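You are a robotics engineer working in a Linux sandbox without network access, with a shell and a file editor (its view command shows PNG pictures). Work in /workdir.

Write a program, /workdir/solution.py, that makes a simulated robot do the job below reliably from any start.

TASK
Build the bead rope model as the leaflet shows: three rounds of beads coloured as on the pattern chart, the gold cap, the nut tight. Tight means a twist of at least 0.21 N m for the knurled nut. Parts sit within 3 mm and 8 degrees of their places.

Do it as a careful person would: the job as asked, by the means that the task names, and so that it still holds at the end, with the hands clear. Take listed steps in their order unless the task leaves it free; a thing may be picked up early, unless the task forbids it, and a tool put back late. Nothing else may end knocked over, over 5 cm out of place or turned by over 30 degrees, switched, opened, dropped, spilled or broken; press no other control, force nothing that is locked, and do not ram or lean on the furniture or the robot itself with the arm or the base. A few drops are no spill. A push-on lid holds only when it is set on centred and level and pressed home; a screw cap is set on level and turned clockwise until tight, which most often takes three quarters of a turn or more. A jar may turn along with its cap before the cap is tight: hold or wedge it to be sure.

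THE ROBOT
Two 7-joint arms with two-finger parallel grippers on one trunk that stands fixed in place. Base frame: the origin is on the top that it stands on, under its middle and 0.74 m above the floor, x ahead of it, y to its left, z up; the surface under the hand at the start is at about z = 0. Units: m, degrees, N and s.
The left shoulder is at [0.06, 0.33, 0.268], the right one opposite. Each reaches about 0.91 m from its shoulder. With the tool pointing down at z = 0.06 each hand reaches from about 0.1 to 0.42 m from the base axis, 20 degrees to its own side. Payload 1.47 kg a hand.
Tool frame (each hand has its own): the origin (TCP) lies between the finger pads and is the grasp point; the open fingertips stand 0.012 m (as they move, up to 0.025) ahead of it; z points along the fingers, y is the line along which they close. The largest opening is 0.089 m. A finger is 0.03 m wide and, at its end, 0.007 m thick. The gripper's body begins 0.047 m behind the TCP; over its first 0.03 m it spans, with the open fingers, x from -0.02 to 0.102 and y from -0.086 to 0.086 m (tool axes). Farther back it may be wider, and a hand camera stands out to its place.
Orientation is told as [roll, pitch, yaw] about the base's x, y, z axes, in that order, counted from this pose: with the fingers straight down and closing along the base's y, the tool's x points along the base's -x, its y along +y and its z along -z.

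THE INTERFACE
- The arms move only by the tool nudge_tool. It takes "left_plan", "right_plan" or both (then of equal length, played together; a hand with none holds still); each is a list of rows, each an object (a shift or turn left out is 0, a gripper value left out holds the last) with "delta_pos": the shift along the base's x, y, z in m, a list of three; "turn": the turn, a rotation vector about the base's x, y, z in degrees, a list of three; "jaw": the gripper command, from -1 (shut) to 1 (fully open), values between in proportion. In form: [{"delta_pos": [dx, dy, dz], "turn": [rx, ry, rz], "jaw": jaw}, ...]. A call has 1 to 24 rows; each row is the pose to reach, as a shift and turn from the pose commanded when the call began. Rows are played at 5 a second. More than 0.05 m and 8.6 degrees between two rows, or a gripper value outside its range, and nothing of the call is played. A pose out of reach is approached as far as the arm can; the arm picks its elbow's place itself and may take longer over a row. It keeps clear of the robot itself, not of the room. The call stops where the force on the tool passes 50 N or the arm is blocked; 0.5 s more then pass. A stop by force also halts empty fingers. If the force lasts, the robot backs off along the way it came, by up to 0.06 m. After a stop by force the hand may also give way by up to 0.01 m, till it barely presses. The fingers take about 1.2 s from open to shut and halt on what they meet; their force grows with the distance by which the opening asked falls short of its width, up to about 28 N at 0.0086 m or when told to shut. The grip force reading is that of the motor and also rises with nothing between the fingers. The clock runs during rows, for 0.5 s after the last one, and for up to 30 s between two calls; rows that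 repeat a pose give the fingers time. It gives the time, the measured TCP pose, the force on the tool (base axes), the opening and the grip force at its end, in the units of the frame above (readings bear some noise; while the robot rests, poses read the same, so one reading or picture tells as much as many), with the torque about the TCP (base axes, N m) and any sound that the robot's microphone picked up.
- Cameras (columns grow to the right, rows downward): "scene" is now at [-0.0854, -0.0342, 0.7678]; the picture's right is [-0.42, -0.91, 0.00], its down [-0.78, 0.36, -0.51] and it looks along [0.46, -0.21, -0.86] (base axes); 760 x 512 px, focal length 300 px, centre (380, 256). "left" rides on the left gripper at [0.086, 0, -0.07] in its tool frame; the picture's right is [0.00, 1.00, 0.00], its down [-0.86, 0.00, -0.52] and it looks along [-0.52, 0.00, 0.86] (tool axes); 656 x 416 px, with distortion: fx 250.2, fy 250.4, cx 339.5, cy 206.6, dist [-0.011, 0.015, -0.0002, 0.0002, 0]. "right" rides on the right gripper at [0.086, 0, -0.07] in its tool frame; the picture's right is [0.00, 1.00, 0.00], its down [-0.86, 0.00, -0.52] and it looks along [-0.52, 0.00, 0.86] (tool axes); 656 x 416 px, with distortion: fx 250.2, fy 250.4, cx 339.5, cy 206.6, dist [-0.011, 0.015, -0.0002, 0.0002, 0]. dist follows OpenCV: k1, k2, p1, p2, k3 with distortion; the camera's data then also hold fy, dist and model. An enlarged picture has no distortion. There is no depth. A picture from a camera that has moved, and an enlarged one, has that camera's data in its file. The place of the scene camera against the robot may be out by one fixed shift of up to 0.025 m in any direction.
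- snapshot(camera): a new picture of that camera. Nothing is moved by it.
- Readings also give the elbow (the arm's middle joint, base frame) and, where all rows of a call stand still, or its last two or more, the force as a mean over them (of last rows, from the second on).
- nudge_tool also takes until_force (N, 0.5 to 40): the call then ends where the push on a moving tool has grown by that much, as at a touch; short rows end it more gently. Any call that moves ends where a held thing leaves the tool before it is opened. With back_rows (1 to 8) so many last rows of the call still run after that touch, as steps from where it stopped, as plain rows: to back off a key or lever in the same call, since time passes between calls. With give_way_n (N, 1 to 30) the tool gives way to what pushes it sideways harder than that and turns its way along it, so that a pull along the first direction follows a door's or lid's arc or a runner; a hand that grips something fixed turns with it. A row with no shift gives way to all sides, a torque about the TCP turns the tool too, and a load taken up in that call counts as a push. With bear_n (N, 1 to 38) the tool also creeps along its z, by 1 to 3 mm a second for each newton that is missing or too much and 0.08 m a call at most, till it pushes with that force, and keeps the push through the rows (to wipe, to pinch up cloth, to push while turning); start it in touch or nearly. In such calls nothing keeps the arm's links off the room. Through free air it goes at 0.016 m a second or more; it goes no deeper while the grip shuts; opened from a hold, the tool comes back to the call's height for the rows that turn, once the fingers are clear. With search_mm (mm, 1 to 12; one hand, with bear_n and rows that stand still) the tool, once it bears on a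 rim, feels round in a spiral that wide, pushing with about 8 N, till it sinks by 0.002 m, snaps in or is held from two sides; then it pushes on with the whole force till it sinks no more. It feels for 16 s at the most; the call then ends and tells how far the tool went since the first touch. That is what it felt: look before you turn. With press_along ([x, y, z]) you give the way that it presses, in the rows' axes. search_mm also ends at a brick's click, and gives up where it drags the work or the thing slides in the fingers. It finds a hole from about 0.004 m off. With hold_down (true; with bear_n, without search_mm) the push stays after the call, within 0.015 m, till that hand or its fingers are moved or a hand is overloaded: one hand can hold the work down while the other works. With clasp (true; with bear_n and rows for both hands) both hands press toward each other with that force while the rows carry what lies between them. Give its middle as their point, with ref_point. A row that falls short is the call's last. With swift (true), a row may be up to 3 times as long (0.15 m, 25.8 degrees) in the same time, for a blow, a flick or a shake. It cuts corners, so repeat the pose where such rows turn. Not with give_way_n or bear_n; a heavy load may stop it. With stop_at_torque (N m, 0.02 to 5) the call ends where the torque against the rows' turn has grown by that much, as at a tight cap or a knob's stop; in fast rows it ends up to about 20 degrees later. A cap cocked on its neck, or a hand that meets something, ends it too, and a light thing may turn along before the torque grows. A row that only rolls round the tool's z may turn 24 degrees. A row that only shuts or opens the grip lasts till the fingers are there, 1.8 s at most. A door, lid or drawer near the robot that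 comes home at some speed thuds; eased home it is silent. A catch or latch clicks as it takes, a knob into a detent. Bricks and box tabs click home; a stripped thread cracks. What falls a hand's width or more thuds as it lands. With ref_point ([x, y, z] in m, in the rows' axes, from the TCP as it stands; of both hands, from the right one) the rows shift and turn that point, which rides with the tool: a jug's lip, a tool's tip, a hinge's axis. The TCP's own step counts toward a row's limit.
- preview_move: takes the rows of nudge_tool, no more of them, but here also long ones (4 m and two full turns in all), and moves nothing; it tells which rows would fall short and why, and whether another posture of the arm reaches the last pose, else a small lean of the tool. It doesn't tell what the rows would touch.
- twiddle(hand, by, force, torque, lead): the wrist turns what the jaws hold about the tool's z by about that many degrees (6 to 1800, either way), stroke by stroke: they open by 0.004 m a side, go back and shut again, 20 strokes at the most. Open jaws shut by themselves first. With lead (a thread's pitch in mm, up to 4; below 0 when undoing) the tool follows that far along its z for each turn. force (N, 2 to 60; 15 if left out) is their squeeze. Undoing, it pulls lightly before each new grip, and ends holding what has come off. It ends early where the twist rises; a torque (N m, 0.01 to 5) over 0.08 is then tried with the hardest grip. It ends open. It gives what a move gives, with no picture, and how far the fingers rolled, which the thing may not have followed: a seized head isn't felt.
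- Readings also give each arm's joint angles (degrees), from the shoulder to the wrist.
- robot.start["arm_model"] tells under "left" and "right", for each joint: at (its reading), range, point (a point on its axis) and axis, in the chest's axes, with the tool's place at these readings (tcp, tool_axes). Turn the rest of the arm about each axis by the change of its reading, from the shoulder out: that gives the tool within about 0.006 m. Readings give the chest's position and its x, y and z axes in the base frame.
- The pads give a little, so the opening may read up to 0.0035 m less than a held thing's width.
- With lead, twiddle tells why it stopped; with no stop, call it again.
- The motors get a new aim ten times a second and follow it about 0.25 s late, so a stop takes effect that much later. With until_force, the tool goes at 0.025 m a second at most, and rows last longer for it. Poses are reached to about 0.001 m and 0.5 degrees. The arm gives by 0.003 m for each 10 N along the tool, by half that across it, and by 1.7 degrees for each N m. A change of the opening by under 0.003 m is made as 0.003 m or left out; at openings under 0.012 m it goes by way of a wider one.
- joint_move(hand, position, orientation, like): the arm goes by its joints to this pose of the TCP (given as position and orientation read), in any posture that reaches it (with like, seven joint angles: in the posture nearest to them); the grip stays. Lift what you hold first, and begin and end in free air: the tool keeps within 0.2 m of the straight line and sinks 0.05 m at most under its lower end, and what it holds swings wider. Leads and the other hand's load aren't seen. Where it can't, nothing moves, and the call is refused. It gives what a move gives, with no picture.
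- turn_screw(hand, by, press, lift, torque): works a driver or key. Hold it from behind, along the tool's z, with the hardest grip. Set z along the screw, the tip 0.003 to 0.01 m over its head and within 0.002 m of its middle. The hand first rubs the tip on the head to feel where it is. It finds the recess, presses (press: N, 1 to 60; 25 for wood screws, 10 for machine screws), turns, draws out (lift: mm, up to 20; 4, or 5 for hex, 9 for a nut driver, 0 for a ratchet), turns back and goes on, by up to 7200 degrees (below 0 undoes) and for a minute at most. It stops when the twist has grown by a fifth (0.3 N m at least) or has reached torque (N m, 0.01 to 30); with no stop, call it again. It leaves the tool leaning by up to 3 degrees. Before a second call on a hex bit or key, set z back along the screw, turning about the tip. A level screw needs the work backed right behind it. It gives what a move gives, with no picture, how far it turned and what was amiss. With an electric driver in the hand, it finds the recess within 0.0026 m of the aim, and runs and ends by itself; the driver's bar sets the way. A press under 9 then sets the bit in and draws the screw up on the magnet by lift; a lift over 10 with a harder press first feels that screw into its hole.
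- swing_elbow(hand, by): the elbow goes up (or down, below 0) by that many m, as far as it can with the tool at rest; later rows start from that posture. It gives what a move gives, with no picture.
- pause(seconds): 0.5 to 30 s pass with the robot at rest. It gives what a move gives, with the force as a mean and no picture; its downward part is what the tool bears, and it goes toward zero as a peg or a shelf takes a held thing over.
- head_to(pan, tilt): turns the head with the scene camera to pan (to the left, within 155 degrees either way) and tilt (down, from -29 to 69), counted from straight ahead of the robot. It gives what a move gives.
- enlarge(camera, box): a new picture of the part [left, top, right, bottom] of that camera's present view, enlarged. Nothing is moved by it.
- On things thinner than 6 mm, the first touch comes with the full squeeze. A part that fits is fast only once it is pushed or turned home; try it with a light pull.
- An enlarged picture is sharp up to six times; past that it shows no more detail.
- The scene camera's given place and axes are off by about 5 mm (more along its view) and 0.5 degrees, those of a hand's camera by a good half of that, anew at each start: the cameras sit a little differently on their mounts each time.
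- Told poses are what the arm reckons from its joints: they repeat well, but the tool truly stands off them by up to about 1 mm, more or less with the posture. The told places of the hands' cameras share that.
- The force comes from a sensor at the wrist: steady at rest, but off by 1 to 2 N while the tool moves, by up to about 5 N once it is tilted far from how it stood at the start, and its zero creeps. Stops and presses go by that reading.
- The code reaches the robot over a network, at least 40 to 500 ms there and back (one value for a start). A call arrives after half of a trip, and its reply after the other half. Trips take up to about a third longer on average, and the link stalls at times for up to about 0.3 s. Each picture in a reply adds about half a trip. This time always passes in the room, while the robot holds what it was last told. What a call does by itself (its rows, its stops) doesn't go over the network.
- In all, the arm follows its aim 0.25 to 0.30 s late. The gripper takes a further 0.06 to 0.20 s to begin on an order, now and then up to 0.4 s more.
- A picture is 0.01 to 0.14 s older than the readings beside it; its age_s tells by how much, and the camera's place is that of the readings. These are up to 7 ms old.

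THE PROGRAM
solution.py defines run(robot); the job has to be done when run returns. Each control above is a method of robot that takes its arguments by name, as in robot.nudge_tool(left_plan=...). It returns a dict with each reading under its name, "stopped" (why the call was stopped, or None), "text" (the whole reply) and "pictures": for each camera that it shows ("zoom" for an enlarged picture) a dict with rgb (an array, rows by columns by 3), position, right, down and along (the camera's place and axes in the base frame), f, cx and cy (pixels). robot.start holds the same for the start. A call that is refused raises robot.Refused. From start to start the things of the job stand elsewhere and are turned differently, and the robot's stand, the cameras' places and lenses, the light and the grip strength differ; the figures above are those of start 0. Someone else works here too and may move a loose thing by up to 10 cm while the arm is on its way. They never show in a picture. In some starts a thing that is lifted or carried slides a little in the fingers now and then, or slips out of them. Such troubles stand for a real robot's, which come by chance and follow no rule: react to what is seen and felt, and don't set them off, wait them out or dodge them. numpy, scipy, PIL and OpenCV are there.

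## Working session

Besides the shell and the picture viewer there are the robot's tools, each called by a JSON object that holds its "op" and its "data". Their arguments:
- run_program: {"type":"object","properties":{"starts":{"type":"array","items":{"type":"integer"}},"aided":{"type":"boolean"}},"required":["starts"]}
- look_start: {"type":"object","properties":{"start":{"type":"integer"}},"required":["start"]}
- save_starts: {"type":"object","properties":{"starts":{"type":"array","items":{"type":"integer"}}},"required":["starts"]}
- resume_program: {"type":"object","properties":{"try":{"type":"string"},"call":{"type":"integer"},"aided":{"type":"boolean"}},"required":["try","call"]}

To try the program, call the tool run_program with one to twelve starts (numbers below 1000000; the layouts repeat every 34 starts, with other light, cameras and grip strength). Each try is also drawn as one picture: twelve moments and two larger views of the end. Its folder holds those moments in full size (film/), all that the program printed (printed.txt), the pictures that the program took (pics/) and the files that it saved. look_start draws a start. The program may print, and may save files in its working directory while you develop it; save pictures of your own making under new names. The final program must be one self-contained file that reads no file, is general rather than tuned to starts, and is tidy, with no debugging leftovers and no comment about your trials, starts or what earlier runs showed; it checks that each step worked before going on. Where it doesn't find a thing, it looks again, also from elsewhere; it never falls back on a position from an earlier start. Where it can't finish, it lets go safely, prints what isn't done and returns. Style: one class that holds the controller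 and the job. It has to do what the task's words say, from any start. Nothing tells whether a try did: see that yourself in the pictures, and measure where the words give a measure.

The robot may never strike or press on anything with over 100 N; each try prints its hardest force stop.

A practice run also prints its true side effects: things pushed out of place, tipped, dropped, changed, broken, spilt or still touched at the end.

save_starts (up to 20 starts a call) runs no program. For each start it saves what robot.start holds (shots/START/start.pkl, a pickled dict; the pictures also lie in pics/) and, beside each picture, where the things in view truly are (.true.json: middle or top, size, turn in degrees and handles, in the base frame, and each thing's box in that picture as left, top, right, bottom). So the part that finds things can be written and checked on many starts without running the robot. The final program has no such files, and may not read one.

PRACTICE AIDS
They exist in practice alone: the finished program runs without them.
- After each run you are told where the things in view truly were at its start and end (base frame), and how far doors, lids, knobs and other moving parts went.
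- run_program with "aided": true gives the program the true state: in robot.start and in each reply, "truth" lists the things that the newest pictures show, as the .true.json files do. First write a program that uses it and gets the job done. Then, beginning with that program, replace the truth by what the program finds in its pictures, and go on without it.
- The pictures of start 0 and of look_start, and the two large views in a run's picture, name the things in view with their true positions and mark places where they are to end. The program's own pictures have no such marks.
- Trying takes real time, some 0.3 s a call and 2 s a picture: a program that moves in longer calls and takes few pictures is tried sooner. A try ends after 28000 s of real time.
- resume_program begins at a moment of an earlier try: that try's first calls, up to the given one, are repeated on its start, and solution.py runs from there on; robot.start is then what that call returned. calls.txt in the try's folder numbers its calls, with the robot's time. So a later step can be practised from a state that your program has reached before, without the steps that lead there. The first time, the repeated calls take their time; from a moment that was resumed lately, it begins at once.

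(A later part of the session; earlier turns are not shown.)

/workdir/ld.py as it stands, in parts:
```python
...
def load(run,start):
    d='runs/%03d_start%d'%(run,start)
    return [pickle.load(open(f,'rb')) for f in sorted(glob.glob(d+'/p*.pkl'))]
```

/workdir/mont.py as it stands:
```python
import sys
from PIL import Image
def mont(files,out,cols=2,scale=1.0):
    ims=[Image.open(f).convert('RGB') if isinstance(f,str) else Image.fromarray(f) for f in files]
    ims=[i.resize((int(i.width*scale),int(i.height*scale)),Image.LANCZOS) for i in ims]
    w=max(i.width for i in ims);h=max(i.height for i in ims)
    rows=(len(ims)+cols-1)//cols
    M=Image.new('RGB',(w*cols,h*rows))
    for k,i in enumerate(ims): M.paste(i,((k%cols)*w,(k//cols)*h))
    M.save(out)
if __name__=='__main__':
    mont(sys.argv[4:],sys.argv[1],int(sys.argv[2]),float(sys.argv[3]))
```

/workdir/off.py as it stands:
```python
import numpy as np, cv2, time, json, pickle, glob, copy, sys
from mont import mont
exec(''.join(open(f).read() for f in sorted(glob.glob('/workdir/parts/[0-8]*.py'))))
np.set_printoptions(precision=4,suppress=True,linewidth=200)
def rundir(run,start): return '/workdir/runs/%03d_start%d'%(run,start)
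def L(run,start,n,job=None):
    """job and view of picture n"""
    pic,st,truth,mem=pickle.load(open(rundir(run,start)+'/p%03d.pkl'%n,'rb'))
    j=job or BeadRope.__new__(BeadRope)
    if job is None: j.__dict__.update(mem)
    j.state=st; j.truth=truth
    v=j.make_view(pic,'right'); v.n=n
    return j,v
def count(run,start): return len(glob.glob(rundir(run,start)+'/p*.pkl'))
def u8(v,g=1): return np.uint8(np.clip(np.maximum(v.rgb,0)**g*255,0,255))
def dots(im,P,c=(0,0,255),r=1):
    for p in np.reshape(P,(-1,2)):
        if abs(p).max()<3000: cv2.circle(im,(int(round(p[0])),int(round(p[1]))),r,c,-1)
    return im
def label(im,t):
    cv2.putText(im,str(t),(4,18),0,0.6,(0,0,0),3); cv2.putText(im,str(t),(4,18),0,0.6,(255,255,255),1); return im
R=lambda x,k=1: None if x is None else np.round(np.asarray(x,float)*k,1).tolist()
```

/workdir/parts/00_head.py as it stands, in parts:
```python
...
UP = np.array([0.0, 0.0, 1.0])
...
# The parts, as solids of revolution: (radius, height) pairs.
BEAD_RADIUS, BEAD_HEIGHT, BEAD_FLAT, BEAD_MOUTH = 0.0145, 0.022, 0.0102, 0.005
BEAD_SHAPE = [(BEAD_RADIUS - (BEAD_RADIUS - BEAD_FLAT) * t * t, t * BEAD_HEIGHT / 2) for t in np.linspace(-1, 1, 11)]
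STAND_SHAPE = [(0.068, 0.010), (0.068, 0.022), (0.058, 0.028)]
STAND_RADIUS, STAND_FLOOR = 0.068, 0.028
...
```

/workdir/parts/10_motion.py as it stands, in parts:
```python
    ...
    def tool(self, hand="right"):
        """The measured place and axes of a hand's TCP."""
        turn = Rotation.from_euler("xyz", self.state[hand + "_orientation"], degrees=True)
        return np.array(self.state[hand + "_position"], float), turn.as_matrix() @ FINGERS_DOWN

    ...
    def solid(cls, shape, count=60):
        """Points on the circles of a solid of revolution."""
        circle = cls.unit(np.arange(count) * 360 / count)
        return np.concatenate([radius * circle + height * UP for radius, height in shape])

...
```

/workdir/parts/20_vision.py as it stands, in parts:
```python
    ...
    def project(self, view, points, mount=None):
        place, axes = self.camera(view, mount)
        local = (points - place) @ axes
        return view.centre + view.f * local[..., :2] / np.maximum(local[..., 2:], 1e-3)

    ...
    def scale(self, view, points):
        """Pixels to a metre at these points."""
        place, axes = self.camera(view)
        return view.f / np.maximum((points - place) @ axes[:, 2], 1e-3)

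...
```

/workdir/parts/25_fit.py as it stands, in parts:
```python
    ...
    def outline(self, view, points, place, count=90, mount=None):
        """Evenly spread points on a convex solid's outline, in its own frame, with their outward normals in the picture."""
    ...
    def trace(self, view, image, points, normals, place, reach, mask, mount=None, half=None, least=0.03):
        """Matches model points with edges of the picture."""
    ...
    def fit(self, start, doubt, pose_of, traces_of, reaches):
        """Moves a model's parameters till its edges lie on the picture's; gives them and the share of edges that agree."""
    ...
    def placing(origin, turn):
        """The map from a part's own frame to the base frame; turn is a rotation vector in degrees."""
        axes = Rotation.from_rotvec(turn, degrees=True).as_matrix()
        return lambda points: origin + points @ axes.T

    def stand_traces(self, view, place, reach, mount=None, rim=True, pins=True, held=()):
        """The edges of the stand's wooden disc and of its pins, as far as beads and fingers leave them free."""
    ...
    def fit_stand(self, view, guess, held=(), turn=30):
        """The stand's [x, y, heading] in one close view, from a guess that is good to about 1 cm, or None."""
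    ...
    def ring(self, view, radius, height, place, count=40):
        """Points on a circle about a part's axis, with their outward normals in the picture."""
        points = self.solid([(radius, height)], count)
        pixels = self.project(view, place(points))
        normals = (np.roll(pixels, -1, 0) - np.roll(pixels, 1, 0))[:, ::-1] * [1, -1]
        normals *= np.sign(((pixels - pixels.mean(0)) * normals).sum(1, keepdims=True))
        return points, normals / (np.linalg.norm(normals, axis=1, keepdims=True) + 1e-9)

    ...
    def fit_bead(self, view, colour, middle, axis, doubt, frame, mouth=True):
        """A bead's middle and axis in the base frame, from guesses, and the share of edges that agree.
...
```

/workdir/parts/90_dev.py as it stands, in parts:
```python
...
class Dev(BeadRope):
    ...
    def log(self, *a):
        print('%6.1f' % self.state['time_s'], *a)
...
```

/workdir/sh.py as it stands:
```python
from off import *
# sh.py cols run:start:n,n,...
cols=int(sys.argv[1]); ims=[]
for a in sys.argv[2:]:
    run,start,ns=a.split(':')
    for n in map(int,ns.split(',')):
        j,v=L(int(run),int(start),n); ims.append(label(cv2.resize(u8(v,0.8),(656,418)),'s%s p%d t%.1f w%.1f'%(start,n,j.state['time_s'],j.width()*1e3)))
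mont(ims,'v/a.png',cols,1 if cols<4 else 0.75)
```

View /workdir/v/a.png

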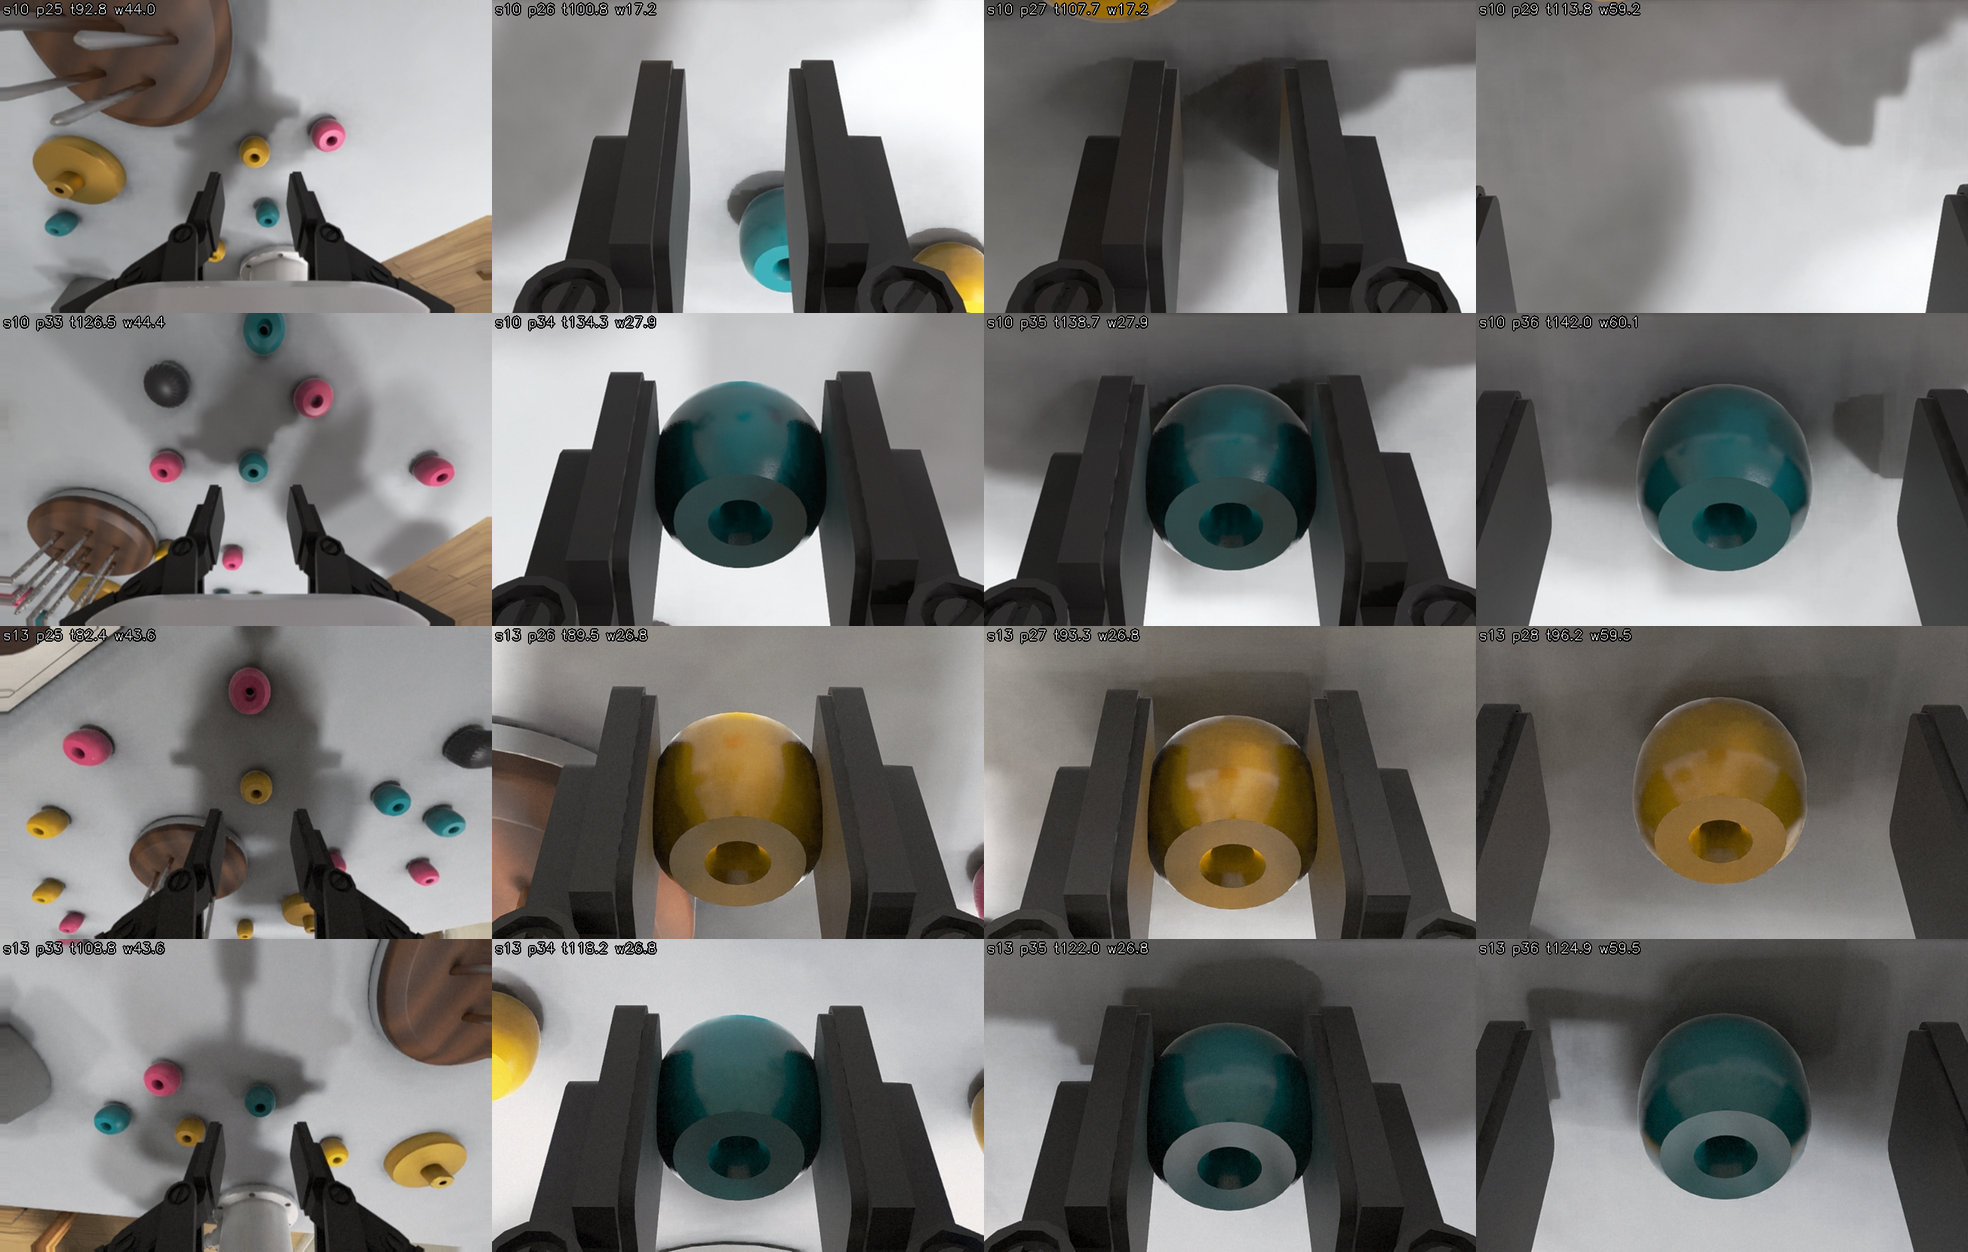

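```bash
cd /workdir && cat > ba.py <<'E'
from off import *
import off, re
from scipy.optimize import least_squares
from scipy.sparse import lil_matrix
def tags(run,s):
    return [(int(m[1]),m[2]) for m in re.finditer(r'TAG (\d+) (.*)',open(rundir(run,s)+'/printed.txt').read())]
def polydist(P,T):
    h=cv2.convexHull(np.float32(P),returnPoints=False)[:,0]; H=P[h]; E=np.roll(H,-1,0)-H
    N=E[:,::-1]*[1,-1]/(np.linalg.norm(E,axis=1,keepdims=True)+1e-12); N*=np.sign(((H-H.mean(0))*N).sum(1,keepdims=True))
    ok=np.linalg.norm(E,axis=1)>0.2
    return ((T[:,None]-H[ok])*N[ok]).sum(2).max(1)
obs=[]; S=[10,13,8]; J={}; objs=[]; X0=[]
for si,s in enumerate(S):
    j,_=L(10,s,16); J[s]=j
    for n in [8,10,12,14]+[n for n,t in tags(10,s) if t=='stand']:
        _,v=L(10,s,n,j)
        if v.size[1]!=418: continue
        g=j.fit_stand(v,j.stand,turn=3)
        if g is None: print('fail',s,n); continue
        place=j.placing(g*[1,1,0],UP*g[2])
        tr=j.stand_traces(v,place,2.5)
        print(s,n,R(g-j.stand,[1e3,1e3,1]),R(v.tool[0][2],1e3))
        obs.append(('stand',si,v,tr))
    for colour in ('yellow','teal'):
        ns=[n for n,t in tags(10,s) if t=='free '+colour]
        if (s,colour)==(10,'yellow'): continue
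        jj,v=L(10,s,ns[0]-1); m=v.tool[0]+v.tool[1]@jj.held.middle
        for n in ns:
            _,v=L(10,s,n,j)
            m2,ax,sh=j.fit_bead(v,colour,np.r_[m[:2],0.011],UP,[0.003,0.003,0.003,2,2],np.eye(3))
            print(s,colour,n,R(m2-m,1e3),ax.round(3),round(sh,2))
            place=j.placing(m2,Rotation.align_vectors([ax],[UP])[0].as_rotvec(degrees=True)); shade=np.log(v.rgb+0.05)/3
            tr=[j.trace(v,shade,*pn,place,4,v.fingers)[0] for pn in (j.outline(v,j.solid(BEAD_SHAPE,48),place,70),j.ring(v,BEAD_MOUTH,0.011,place),j.ring(v,BEAD_FLAT,0.011,place))]
            obs.append(('bead',si,v,tr,len(objs)))
        objs.append(m[:2])
names=['R','zlo','zhi','ring','br','bh','flat','mouth','pow']
d0=np.array([0.068,0.010,0.022,0.033,0.0145,0.022,0.0102,0.005,2.0])
def shape(d): return [(d[4]-(d[4]-d[6])*abs(t)**d[8],t*d[5]/2) for t in np.linspace(-1,1,21)]
x0=np.r_[d0,np.concatenate([np.r_[J[s].mount['right'],J[s].stand] for s in S]),np.ravel(objs),np.zeros(3*len(obs))]
o1=len(d0); o2=o1+9*len(S); o3=o2+2*len(objs)
def one(x,k):
    d=x[:o1]; o=obs[k]; j=J[S[o[1]]]; v=o[2]; m=x[o1+9*o[1]:][:6]; st=x[o1+9*o[1]+6:][:3]; e=x[o3+3*k:][:3]; r=[]
    if o[0]=='stand':
        place=j.placing(st*[1,1,0]+e,UP*st[2]); t=o[3][0]
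        r.append(polydist(j.project(v,place(j.solid([(d[0],d[1]),(d[0],d[2]),(0.058,0.028)],120)),m),t.targets)*t.weights)
        t=o[3][1]; P=t.points*[d[3]/0.033,d[3]/0.033,1]
        r.append(((j.project(v,place(P),m)-t.targets)*t.normals).sum(1)*t.weights)
    else:
        c=np.r_[x[o2+2*o[4]:][:2],d[5]/2]+e
        for t,sh in zip(o[3],(shape(d),[(d[7],d[5]/2)],[(d[6],d[5]/2)])):
            r.append(polydist(j.project(v,c+j.solid(sh,90),m),t.targets)*t.weights)
    return np.r_[np.concatenate(r),e/0.00025*1.0]
def res(x): return np.concatenate([one(x,k) for k in range(len(obs))])
sc=np.r_[np.ones(8)*1e-3,0.1,np.tile([1e-3]*3+[3e-3]*3+[1e-3,1e-3,0.5],len(S)),np.ones(len(x0)-o2)*1e-3]
lens=[len(one(x0,k)) for k in range(len(obs))]; sp=lil_matrix((sum(lens),len(x0))); a=0
for k,l in enumerate(lens):
    o=obs[k]; sp[a:a+l,:o1]=1; sp[a:a+l,o1+9*o[1]:o1+9*o[1]+9]=1; sp[a:a+l,o3+3*k:o3+3*k+3]=1
    if o[0]=='bead': sp[a:a+l,o2+2*o[4]:o2+2*o[4]+2]=1
    a+=l
from scipy.optimize._numdiff import approx_derivative
y=np.zeros(len(x0)); f=lambda y:res(x0+y*sc)
for it in range(12):
    r=f(y); Jm=approx_derivative(f,y,abs_step=1e-3,method='2-point',sparsity=sp).toarray()
    w=1/(1+(r/(3 if it<3 else 0.7))**2); a=0
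    for l in lens: w[a+l-3:a+l]=1; a+=l
    y=y-np.linalg.solve((Jm.T*w)@Jm+1e-3*np.eye(len(y)),(Jm.T*w)@r)
x=x0+y*sc
print(dict(zip(names,x[:o1].round(5))), np.median(abs(f(y))))
for i,s in enumerate(S): print(s,R(x0[o1+9*i:][:3],1e3),np.degrees(x0[o1+9*i+3:][:3]).round(2),'->',R(x[o1+9*i:][:3],1e3),np.degrees(x[o1+9*i+3:][:3]).round(2),x[o1+9*i+6:][:3])
print((x[o3:].reshape(-1,3)*1e3).round(1).T)
print(x[o2:o3].reshape(-1,2),np.array(objs))
pickle.dump({s:x[o1+9*i:][:9] for i,s in enumerate(S)},open('ba.pkl','wb'))
E
time python3 ba.py
```

```text
10 8 [0.1, -0.1, 0.1] 199.8
10 10 [-0.0, -0.0, -0.1] 199.3
10 12 [0.0, -0.0, 0.0] 200.4
10 14 [-0.0, 0.1, 0.1] 199.9
10 16 [0.3, 0.8, 0.0] 165.8
10 17 [0.2, -0.6, 0.2] 299.5
10 18 [1.3, -0.1, -0.2] 300.5
10 19 [0.0, 0.0, -0.1] 164.8
10 20 [-0.4, -0.7, 0.0] 164.4
10 21 [-0.5, -1.3, 0.0] 240.5
10 22 [-0.2, 0.4, -2.1] 240.4
10 23 [0.5, -0.6, -0.1] 164.8
10 teal 36 [2.6, -1.0, 4.5] [ 0.123 -0.197  0.973] 0.26
10 teal 37 [3.1, -0.7, 4.3] [-0.042  0.009  0.999] 0.69
10 teal 38 [2.4, -0.7, 2.8] [-0.025 -0.001  1.   ] 0.67
10 teal 39 [3.0, -0.8, 0.9] [0.137 0.04  0.99 ] 0.44
13 8 [0.0, -0.1, -0.0] 200.5
13 10 [0.0, -0.0, -0.1] 199.3
13 12 [0.0, 0.0, -0.0] 200.0
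13 14 [-0.0, 0.1, 0.0] 200.0
13 16 [0.4, 0.9, -0.0] 164.9
13 17 [-0.3, -0.9, -0.1] 299.8
13 18 [1.1, -0.8, -0.2] 300.1
13 19 [0.0, -0.4, -0.0] 165.2
13 20 [-0.3, -0.8, -0.1] 165.0
13 21 [-0.8, -1.4, -0.3] 239.9
13 22 [-0.6, 1.3, 0.9] 240.3
13 23 [0.5, 0.2, 0.0] 164.8
13 yellow 28 [-0.4, 0.1, 1.5] [ 0.001 -0.003  1.   ] 0.68
13 yellow 29 [1.9, 0.5, 2.8] [-0.023  0.004  1.   ] 0.62
13 yellow 30 [2.6, 0.9, 4.8] [0.077 0.026 0.997] 0.68
13 yellow 31 [2.3, 0.2, 4.4] [-0.006  0.01   1.   ] 0.79
13 teal 36 [-1.8, -4.0, -3.6] [0.097 0.092 0.991] 0.33
13 teal 37 [2.3, 2.8, 5.1] [-0.015 -0.036  0.999] 0.75
13 teal 38 [1.9, 1.9, 1.9] [0.107 0.276 0.955] 0.42
13 teal 39 [-1.5, 0.7, -2.6] [-0.027  0.022  0.999] 0.15
8 8 [-0.0, -0.0, 0.1] 199.8
8 10 [-0.0, -0.0, 0.0] 200.5
8 12 [-0.0, 0.0, 0.0] 199.9
8 14 [-0.0, 0.0, -0.1] 199.4
8 16 [0.8, 0.8, 0.0] 165.7
8 17 [-0.8, 0.1, -0.0] 299.1
8 18 [-0.1, -0.8, 0.1] 300.3
8 19 [-0.0, -0.3, 0.0] 165.2
8 20 [-0.9, -0.8, 0.0] 164.5
8 21 [-1.5, -1.3, -0.0] 239.7
8 22 [-0.1, 1.7, 1.3] 240.7
8 23 [0.1, -0.4, -0.0] 165.2
8 yellow 30 [0.5, -0.4, 0.6] [ 0.078 -0.014  0.997] 0.43
8 yellow 31 [1.6, 2.9, 4.2] [-0.013 -0.03   0.999] 0.78
8 yellow 32 [1.2, 2.7, 3.5] [-0.024 -0.056  0.998] 0.76
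8 yellow 33 [1.8, 1.9, 2.6] [ 0.172 -0.023  0.985] 0.65
8 teal 38 [0.2, -0.5, -1.6] [ 0.07  -0.117  0.991] 0.31
8 teal 39 [4.9, -0.4, 4.4] [-0.035  0.008  0.999] 0.75
8 teal 40 [5.0, -0.4, 4.7] [ 0.015 -0.145  0.989] 0.56
8 teal 41 [3.6, -1.0, 3.0] [0.248 0.013 0.969] 0.65
{'R': np.float64(0.06769), 'zlo': np.float64(0.01294), 'zhi': np.float64(0.02082), 'ring': np.float64(0.03298), 'br': np.float64(0.01449), 'bh': np.float64(0.02295), 'flat': np.float64(0.01022), 'mouth': np.float64(0.00494), 'pow': np.float64(2.48814)} 0.18287885204048562
10 [-0.7, 7.6, -8.9] [ 0.14 -0.04  0.14] -> [-0.9, 5.0, -6.8] [-0.2   0.04  0.07] [  0.388   -0.2264 -43.58  ]
13 [-2.2, 2.1, -2.1] [ 0.65 -0.19  0.32] -> [-2.7, -0.4, 0.1] [ 0.29 -0.04  0.03] [  0.3574  -0.1614 -24.7249]
8 [-1.9, 1.4, -3.6] [ 0.22 -0.22  0.13] -> [-2.9, -0.3, -1.3] [ 0.07  0.12 -0.43] [  0.5207  -0.187  -68.3515]
[[-0.1 -0.  -0.  -0.2 -0.1  0.1  0.3  0.  -0.1 -0.   0.3  0.1 -0.2 -0.1  0.   0.3  0.   0.   0.1  0.1  0.3 -0.1  0.1  0.  -0.1 -0.3 -0.1  0.2 -0.4 -0.   0.1  0.3  0.5  0.7  0.7 -2.   0.   0.2  0.2
  -0.   0.4 -0.5 -0.2  0.2 -0.1  0.  -0.  -0.1 -0.1  0.1 -0.1  0.1 -0.4  0.1  0.1  0.2]
 [ 0.1  0.  -0.1  0.1  0.1 -0.   0.1  0.   0.  -0.   0.1 -0.3 -0.1  0.2 -0.2  0.1 -0.2  0.1  0.1  0.   0.2 -0.2 -0.2 -0.2 -0.  -0.   0.4  0.1 -0.  -0.1  0.1 -0.   0.4 -0.1 -0.2 -0.2 -0.   0.  -0.1
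  -0.1  0.   0.2  0.1  0.  -0.1 -0.   0.2 -0.3 -0.7  0.1  0.1  0.5 -0.2  0.1  0.   0.1]
 [-0.1 -0.1 -0.1  0.   0.1 -0.   0.1 -0.  -0.1 -0.   0.3  0.   0.2  0.1  0.  -0.4 -0.1 -0.  -0.1  0.  -0.1 -0.1  0.  -0.   0.  -0.   0.3  0.1  0.1  0.   0.2  0.4 -0.9  0.3 -0.2  0.1 -0.2  0.1 -0.1
  -0.2 -0.  -0.  -0.  -0.1  0.1  0.   0.4 -0.1 -0.   0.4  0.2 -0.3  0.1  0.  -0.  -0.2]]
[[ 0.4315 -0.4422]
 [ 0.4893 -0.206 ]
 [ 0.179  -0.1601]
 [ 0.1891 -0.1022]
 [ 0.4923 -0.3861]] [[ 0.4288 -0.4414]
 [ 0.4874 -0.2068]
 [ 0.1779 -0.1622]
 [ 0.1882 -0.1039]
 [ 0.4889 -0.3858]]
real	0m14.093s
user	0m15.040s
sys	0m0.416s
```

```bash
cd /workdir && cat > t7.py <<'E'
from off import *
B=pickle.load(open('ba.pkl','rb'))
ims=[]
for s,n,c in ((13,28,(0.4893,-0.206)),(13,29,(0.4893,-0.206)),(13,31,(0.4893,-0.206)),(10,36,(0.4315,-0.4422)),(10,37,(0.4315,-0.4422)),(10,39,(0.4315,-0.4422))):
    j,v=L(10,s,n); j.mount['right']=B[s][:6]
    m=np.r_[c,0.0115]; place=j.placing(m,0*UP)
    c=j.project(v,m); k=18000/j.scale(v,m)
    M=np.array([[k,0,325-k*c[0]],[0,k,325-k*c[1]]])
    im=cv2.warpAffine(u8(v,0.6),M,(650,650),flags=cv2.INTER_CUBIC)
    sh=[(0.0145-(0.0145-0.0102)*abs(t)**2.5,t*0.0115) for t in np.linspace(-1,1,21)]
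    for P in (j.outline(v,j.solid(sh),place)[0],j.solid([(BEAD_MOUTH,0.0115),(BEAD_FLAT,0.0115)],40)):
        dots(im,(j.project(v,place(P))-c)*k+325,(255,0,0),1)
    ims.append(im)
mont(ims,'v/a.png',3,1)
E
rm -f v/a.png; python3 t7.py
```

```text
(no output)
```

View /workdir/v/a.png

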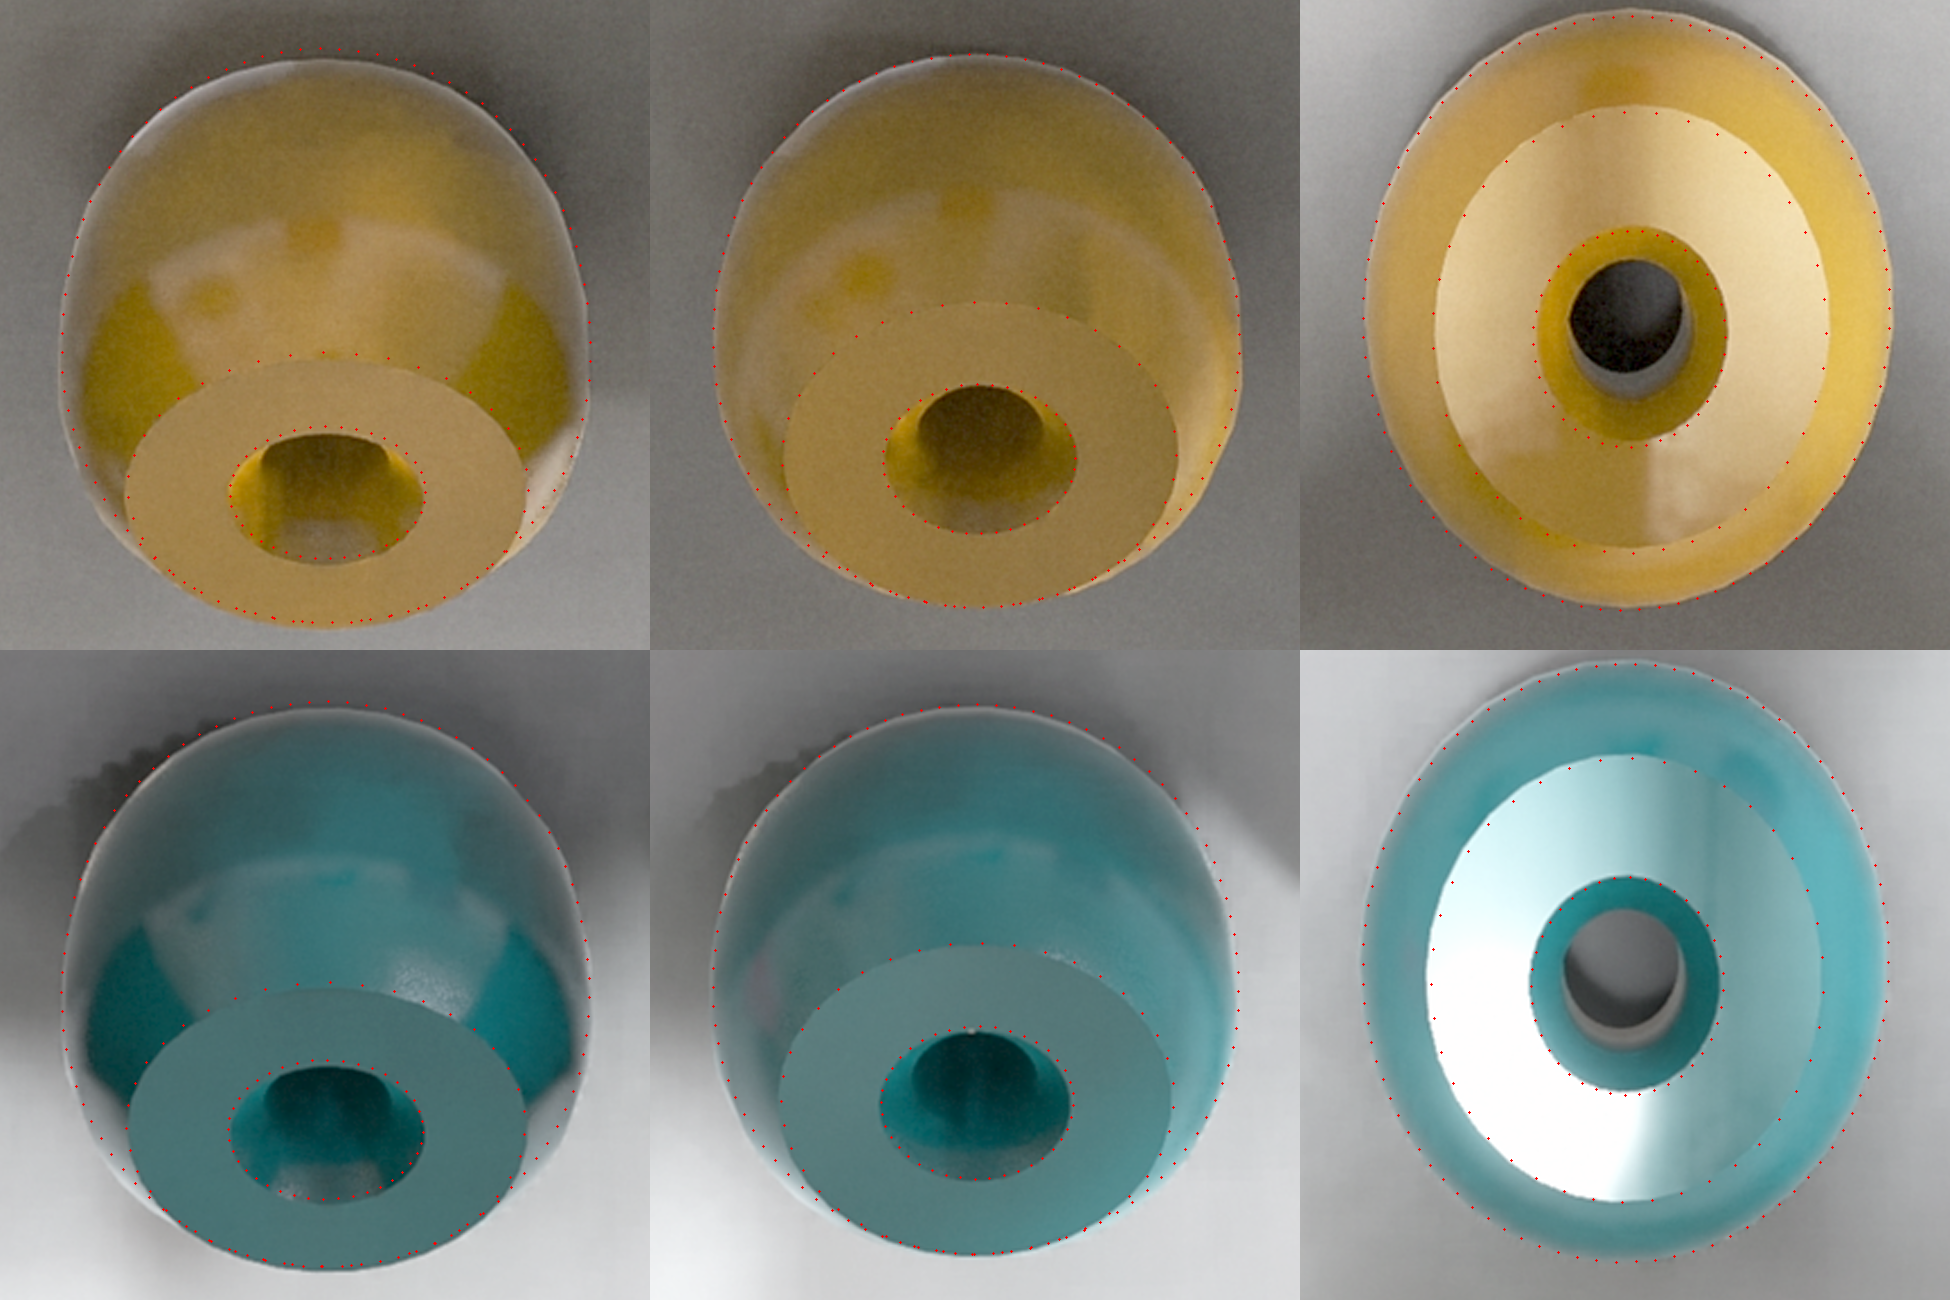

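```bash
cd /workdir && python3 - <<'E'
h=open('parts/00_head.py').read()
h=h.replace("BEAD_SHAPE = [(BEAD_RADIUS - (BEAD_RADIUS - BEAD_FLAT) * t * t, t * BEAD_HEIGHT / 2) for t in np.linspace(-1, 1, 11)]","BEAD_SHAPE = [(BEAD_RADIUS - (BEAD_RADIUS - BEAD_FLAT) * abs(t) ** 2.5, t * 0.0114) for t in np.linspace(-1, 1, 11)]")
h=h.replace("[(0.068, 0.010), (0.068, 0.022), (0.058, 0.028)]","[(0.0677, 0.0129), (0.0677, 0.0208), (0.058, 0.028)]")
open('parts/00_head.py','w').write(h)
s=open('ba.py').read()
s=s.replace("j,_=L(10,s,16); J[s]=j","j,_=L(10,s,16); J[s]=j; B=pickle.load(open('ba.pkl','rb'))[s]; j.mount['right']=B[:6]; j.stand=B[6:]")
s=s.replace("""m2,ax,sh=j.fit_bead(v,colour,np.r_[m[:2],0.011],UP,[0.003,0.003,0.003,2,2],np.eye(3))
            print(s,colour,n,R(m2-m,1e3),ax.round(3),round(sh,2))""","""m=np.r_[OB[len(objs)],0.0114]; ax=UP; shade=np.log(v.rgb+0.05)/3
            po=lambda x:(j.placing(m+x,0*UP),None)
            def to(x,reach):
                place=po(x)[0]
                return [j.trace(v,shade,*pn,place,reach,v.fingers)[0] for pn in (j.ring(v,BEAD_MOUTH,0.0114,place),j.ring(v,BEAD_FLAT,0.0114,place))]
            x,sh=j.fit(np.zeros(3),[0.001]*3,po,to,(10,6,3)); m2=m+x; print(s,colour,n,R(x,1e3),round(sh,2))""")
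s=s.replace("place,4,v.fingers)[0] for pn in (j.outline(v,j.solid(BEAD_SHAPE,48),place,70),j.ring(v,BEAD_MOUTH,0.011,place),j.ring(v,BEAD_FLAT,0.011,place))]","place,3,v.fingers)[0] for pn in (j.outline(v,j.solid(BEAD_SHAPE,48),place,70),j.ring(v,BEAD_MOUTH,0.0114,place),j.ring(v,BEAD_FLAT,0.0114,place))]")
s=s.replace("obs=[]; S=","OB=[[0.4315,-0.4422],[0.4893,-0.206],[0.179,-0.1601],[0.1891,-0.1022],[0.4923,-0.3861]]\nobs=[]; S=")
s=s.replace("d0=np.array([0.068,0.010,0.022,0.033,0.0145,0.022,0.0102,0.005,2.0])","d0=np.array([0.0677,0.0129,0.0208,0.033,0.0145,0.0228,0.0102,0.005,2.5])")
open('ba.py','w').write(s)
E
python3 ba.py
```

```text
10 8 [-0.1, 0.1, 0.1] 199.8
10 10 [-0.1, -0.1, -0.1] 199.3
10 12 [-0.0, -0.1, 0.0] 200.4
10 14 [-0.2, 0.1, 0.0] 199.9
10 16 [-0.1, 0.1, 0.0] 165.8
10 17 [0.1, 0.0, 0.2] 299.5
10 18 [0.2, 0.1, -0.1] 300.5
10 19 [-0.0, 0.0, -0.1] 164.8
10 20 [-0.2, -0.0, 0.0] 164.4
10 21 [-0.1, -0.1, -0.1] 240.5
10 22 [0.4, 0.1, -0.2] 240.4
10 23 [0.1, -0.4, -0.1] 164.8
10 teal 36 [-0.3, 0.0, 0.3] 0.89
10 teal 37 [-0.3, 0.2, 0.0] 0.91
10 teal 38 [0.1, -0.2, 0.3] 0.89
10 teal 39 [0.2, 0.2, 0.7] 1.0
13 8 [0.1, -0.2, -0.0] 200.5
13 10 [-0.0, -0.0, -0.0] 199.3
13 12 [0.0, 0.1, 0.1] 200.0
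13 14 [0.1, 0.0, 0.0] 200.0
13 16 [0.3, 0.2, -0.0] 164.9
13 17 [-0.2, -0.2, -0.1] 299.8
13 18 [0.0, -0.2, -0.0] 300.1
13 19 [0.0, -0.2, -0.0] 165.2
13 20 [-0.2, -0.1, -0.1] 165.0
13 21 [-0.3, -0.2, -0.1] 239.9
13 22 [-0.1, 0.4, 0.3] 240.3
13 23 [0.3, 0.1, -0.0] 164.8
13 yellow 28 [-0.2, 0.1, 0.4] 0.85
13 yellow 29 [-0.1, -0.1, 0.1] 0.85
13 yellow 30 [0.0, 0.1, 0.0] 0.95
13 yellow 31 [0.3, -0.0, 0.2] 0.97
13 teal 36 [0.6, -0.2, 0.5] 0.96
13 teal 37 [0.6, -0.1, 0.3] 0.9
13 teal 38 [0.8, -0.1, 0.3] 0.91
13 teal 39 [1.2, 0.1, 0.5] 0.97
8 8 [0.1, -0.1, 0.1] 199.8
8 10 [0.0, -0.2, 0.0] 200.5
8 12 [0.2, -0.1, -0.0] 199.9
8 14 [-0.0, -0.1, -0.1] 199.4
8 16 [0.4, 0.0, 0.0] 165.7
8 17 [-0.6, 0.2, -0.2] 299.1
8 18 [-0.3, 0.2, 0.1] 300.3
8 19 [0.2, 0.0, -0.0] 165.2
8 20 [-0.1, -0.1, -0.1] 164.5
8 21 [0.0, -0.1, 0.1] 239.7
8 22 [-0.0, 0.3, -0.2] 240.7
8 23 [-0.0, -0.4, -0.0] 165.2
8 yellow 30 [0.0, -0.3, 0.6] 0.96
8 yellow 31 [0.1, 0.0, 0.6] 0.91
8 yellow 32 [-0.2, -0.1, 0.1] 0.86
8 yellow 33 [0.2, 0.4, 0.5] 1.0
8 teal 38 [-0.1, -0.2, 0.5] 0.99
8 teal 39 [0.0, 0.1, 0.1] 0.96
8 teal 40 [0.2, 0.0, 0.3] 0.96
8 teal 41 [0.2, 0.1, 0.5] 0.99
{'R': np.float64(0.06769), 'zlo': np.float64(0.01199), 'zhi': np.float64(0.01991), 'ring': np.float64(0.03301), 'br': np.float64(0.0144), 'bh': np.float64(0.02265), 'flat': np.float64(0.01019), 'mouth': np.float64(0.00493), 'pow': np.float64(2.70708)} 0.1886053425625287
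10 [-0.9, 5.0, -6.8] [-0.2   0.04  0.07] -> [-0.9, 4.2, -6.2] [-0.26  0.05  0.06] [  0.388   -0.2264 -43.5763]
13 [-2.7, -0.4, 0.1] [ 0.29 -0.04  0.03] -> [-3.0, -1.2, 0.8] [ 0.24  0.06 -0.13] [  0.3574  -0.1615 -24.5388]
8 [-2.9, -0.3, -1.3] [ 0.07  0.12 -0.43] -> [-3.0, -0.9, -0.7] [ 0.04  0.14 -0.45] [  0.5207  -0.187  -68.3316]
[[-0.1 -0.  -0.  -0.2 -0.1  0.1  0.2  0.1 -0.1 -0.1  0.3  0.   0.  -0.   0.  -0.   0.   0.   0.1  0.   0.1 -0.2 -0.   0.  -0.   0.  -0.2  0.2 -0.2  0.1  0.1 -0.1 -0.1 -0.   0.   0.1  0.1  0.1  0.2
  -0.   0.3 -0.5 -0.3  0.2 -0.   0.1 -0.1 -0.1  0.   0.1 -0.1  0.  -0.1  0.1  0.1 -0.1]
 [ 0.1 -0.  -0.1  0.   0.   0.1  0.1 -0.   0.1 -0.   0.1 -0.3 -0.1  0.1 -0.2  0.2 -0.2  0.   0.1  0.   0.1 -0.2  0.1 -0.1  0.  -0.1  0.1  0.1  0.  -0.1  0.   0.1 -0.1  0.1 -0.   0.  -0.  -0.1 -0.1
  -0.1 -0.   0.3  0.2  0.  -0.  -0.1  0.2 -0.3 -0.3  0.1 -0.   0.2 -0.2  0.1  0.   0.1]
 [-0.1 -0.2 -0.1  0.1  0.1  0.   0.1 -0.  -0.1  0.1  0.2  0.  -0.  -0.2 -0.  -0.  -0.1 -0.1 -0.1  0.  -0.1 -0.1 -0.  -0.1  0.   0.1  0.3  0.  -0.1 -0.1  0.1  0.3  0.   0.1  0.1 -0.3 -0.2  0.1 -0.1
  -0.2  0.  -0.  -0.  -0.1  0.1  0.1  0.3 -0.1  0.1  0.2  0.1  0.  -0.  -0.2 -0.  -0. ]]
[[ 0.4319 -0.4423]
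 [ 0.4898 -0.2058]
 [ 0.18   -0.1598]
 [ 0.1893 -0.1018]
 [ 0.4927 -0.3861]] [[ 0.4315 -0.4422]
 [ 0.4893 -0.206 ]
 [ 0.179  -0.1601]
 [ 0.1891 -0.1022]
 [ 0.4923 -0.3861]]
```

```bash
cd /workdir && python3 - <<'E'
h=open('parts/00_head.py').read()
h=h.replace("abs(t) ** 2.5, t * 0.0114)","abs(t) ** 2.7, t * BEAD_HEIGHT / 2)")
h=h.replace("0.0145, 0.022, 0.0102, 0.005","0.0144, 0.0225, 0.0102, 0.0049")
h=h.replace("[(0.0677, 0.0129), (0.0677, 0.0208), (0.058, 0.028)]","[(0.0677, 0.012), (0.0677, 0.02), (0.057, 0.028)]")
open('parts/00_head.py','w').write(h)
E
rm -f v/a.png; python3 sh.py 4 10:13:42,43,44,45,46,47 10:8:44,46 10:13:50,51,52,53,54,55 10:8:52,54
```

```text
(no output)
```

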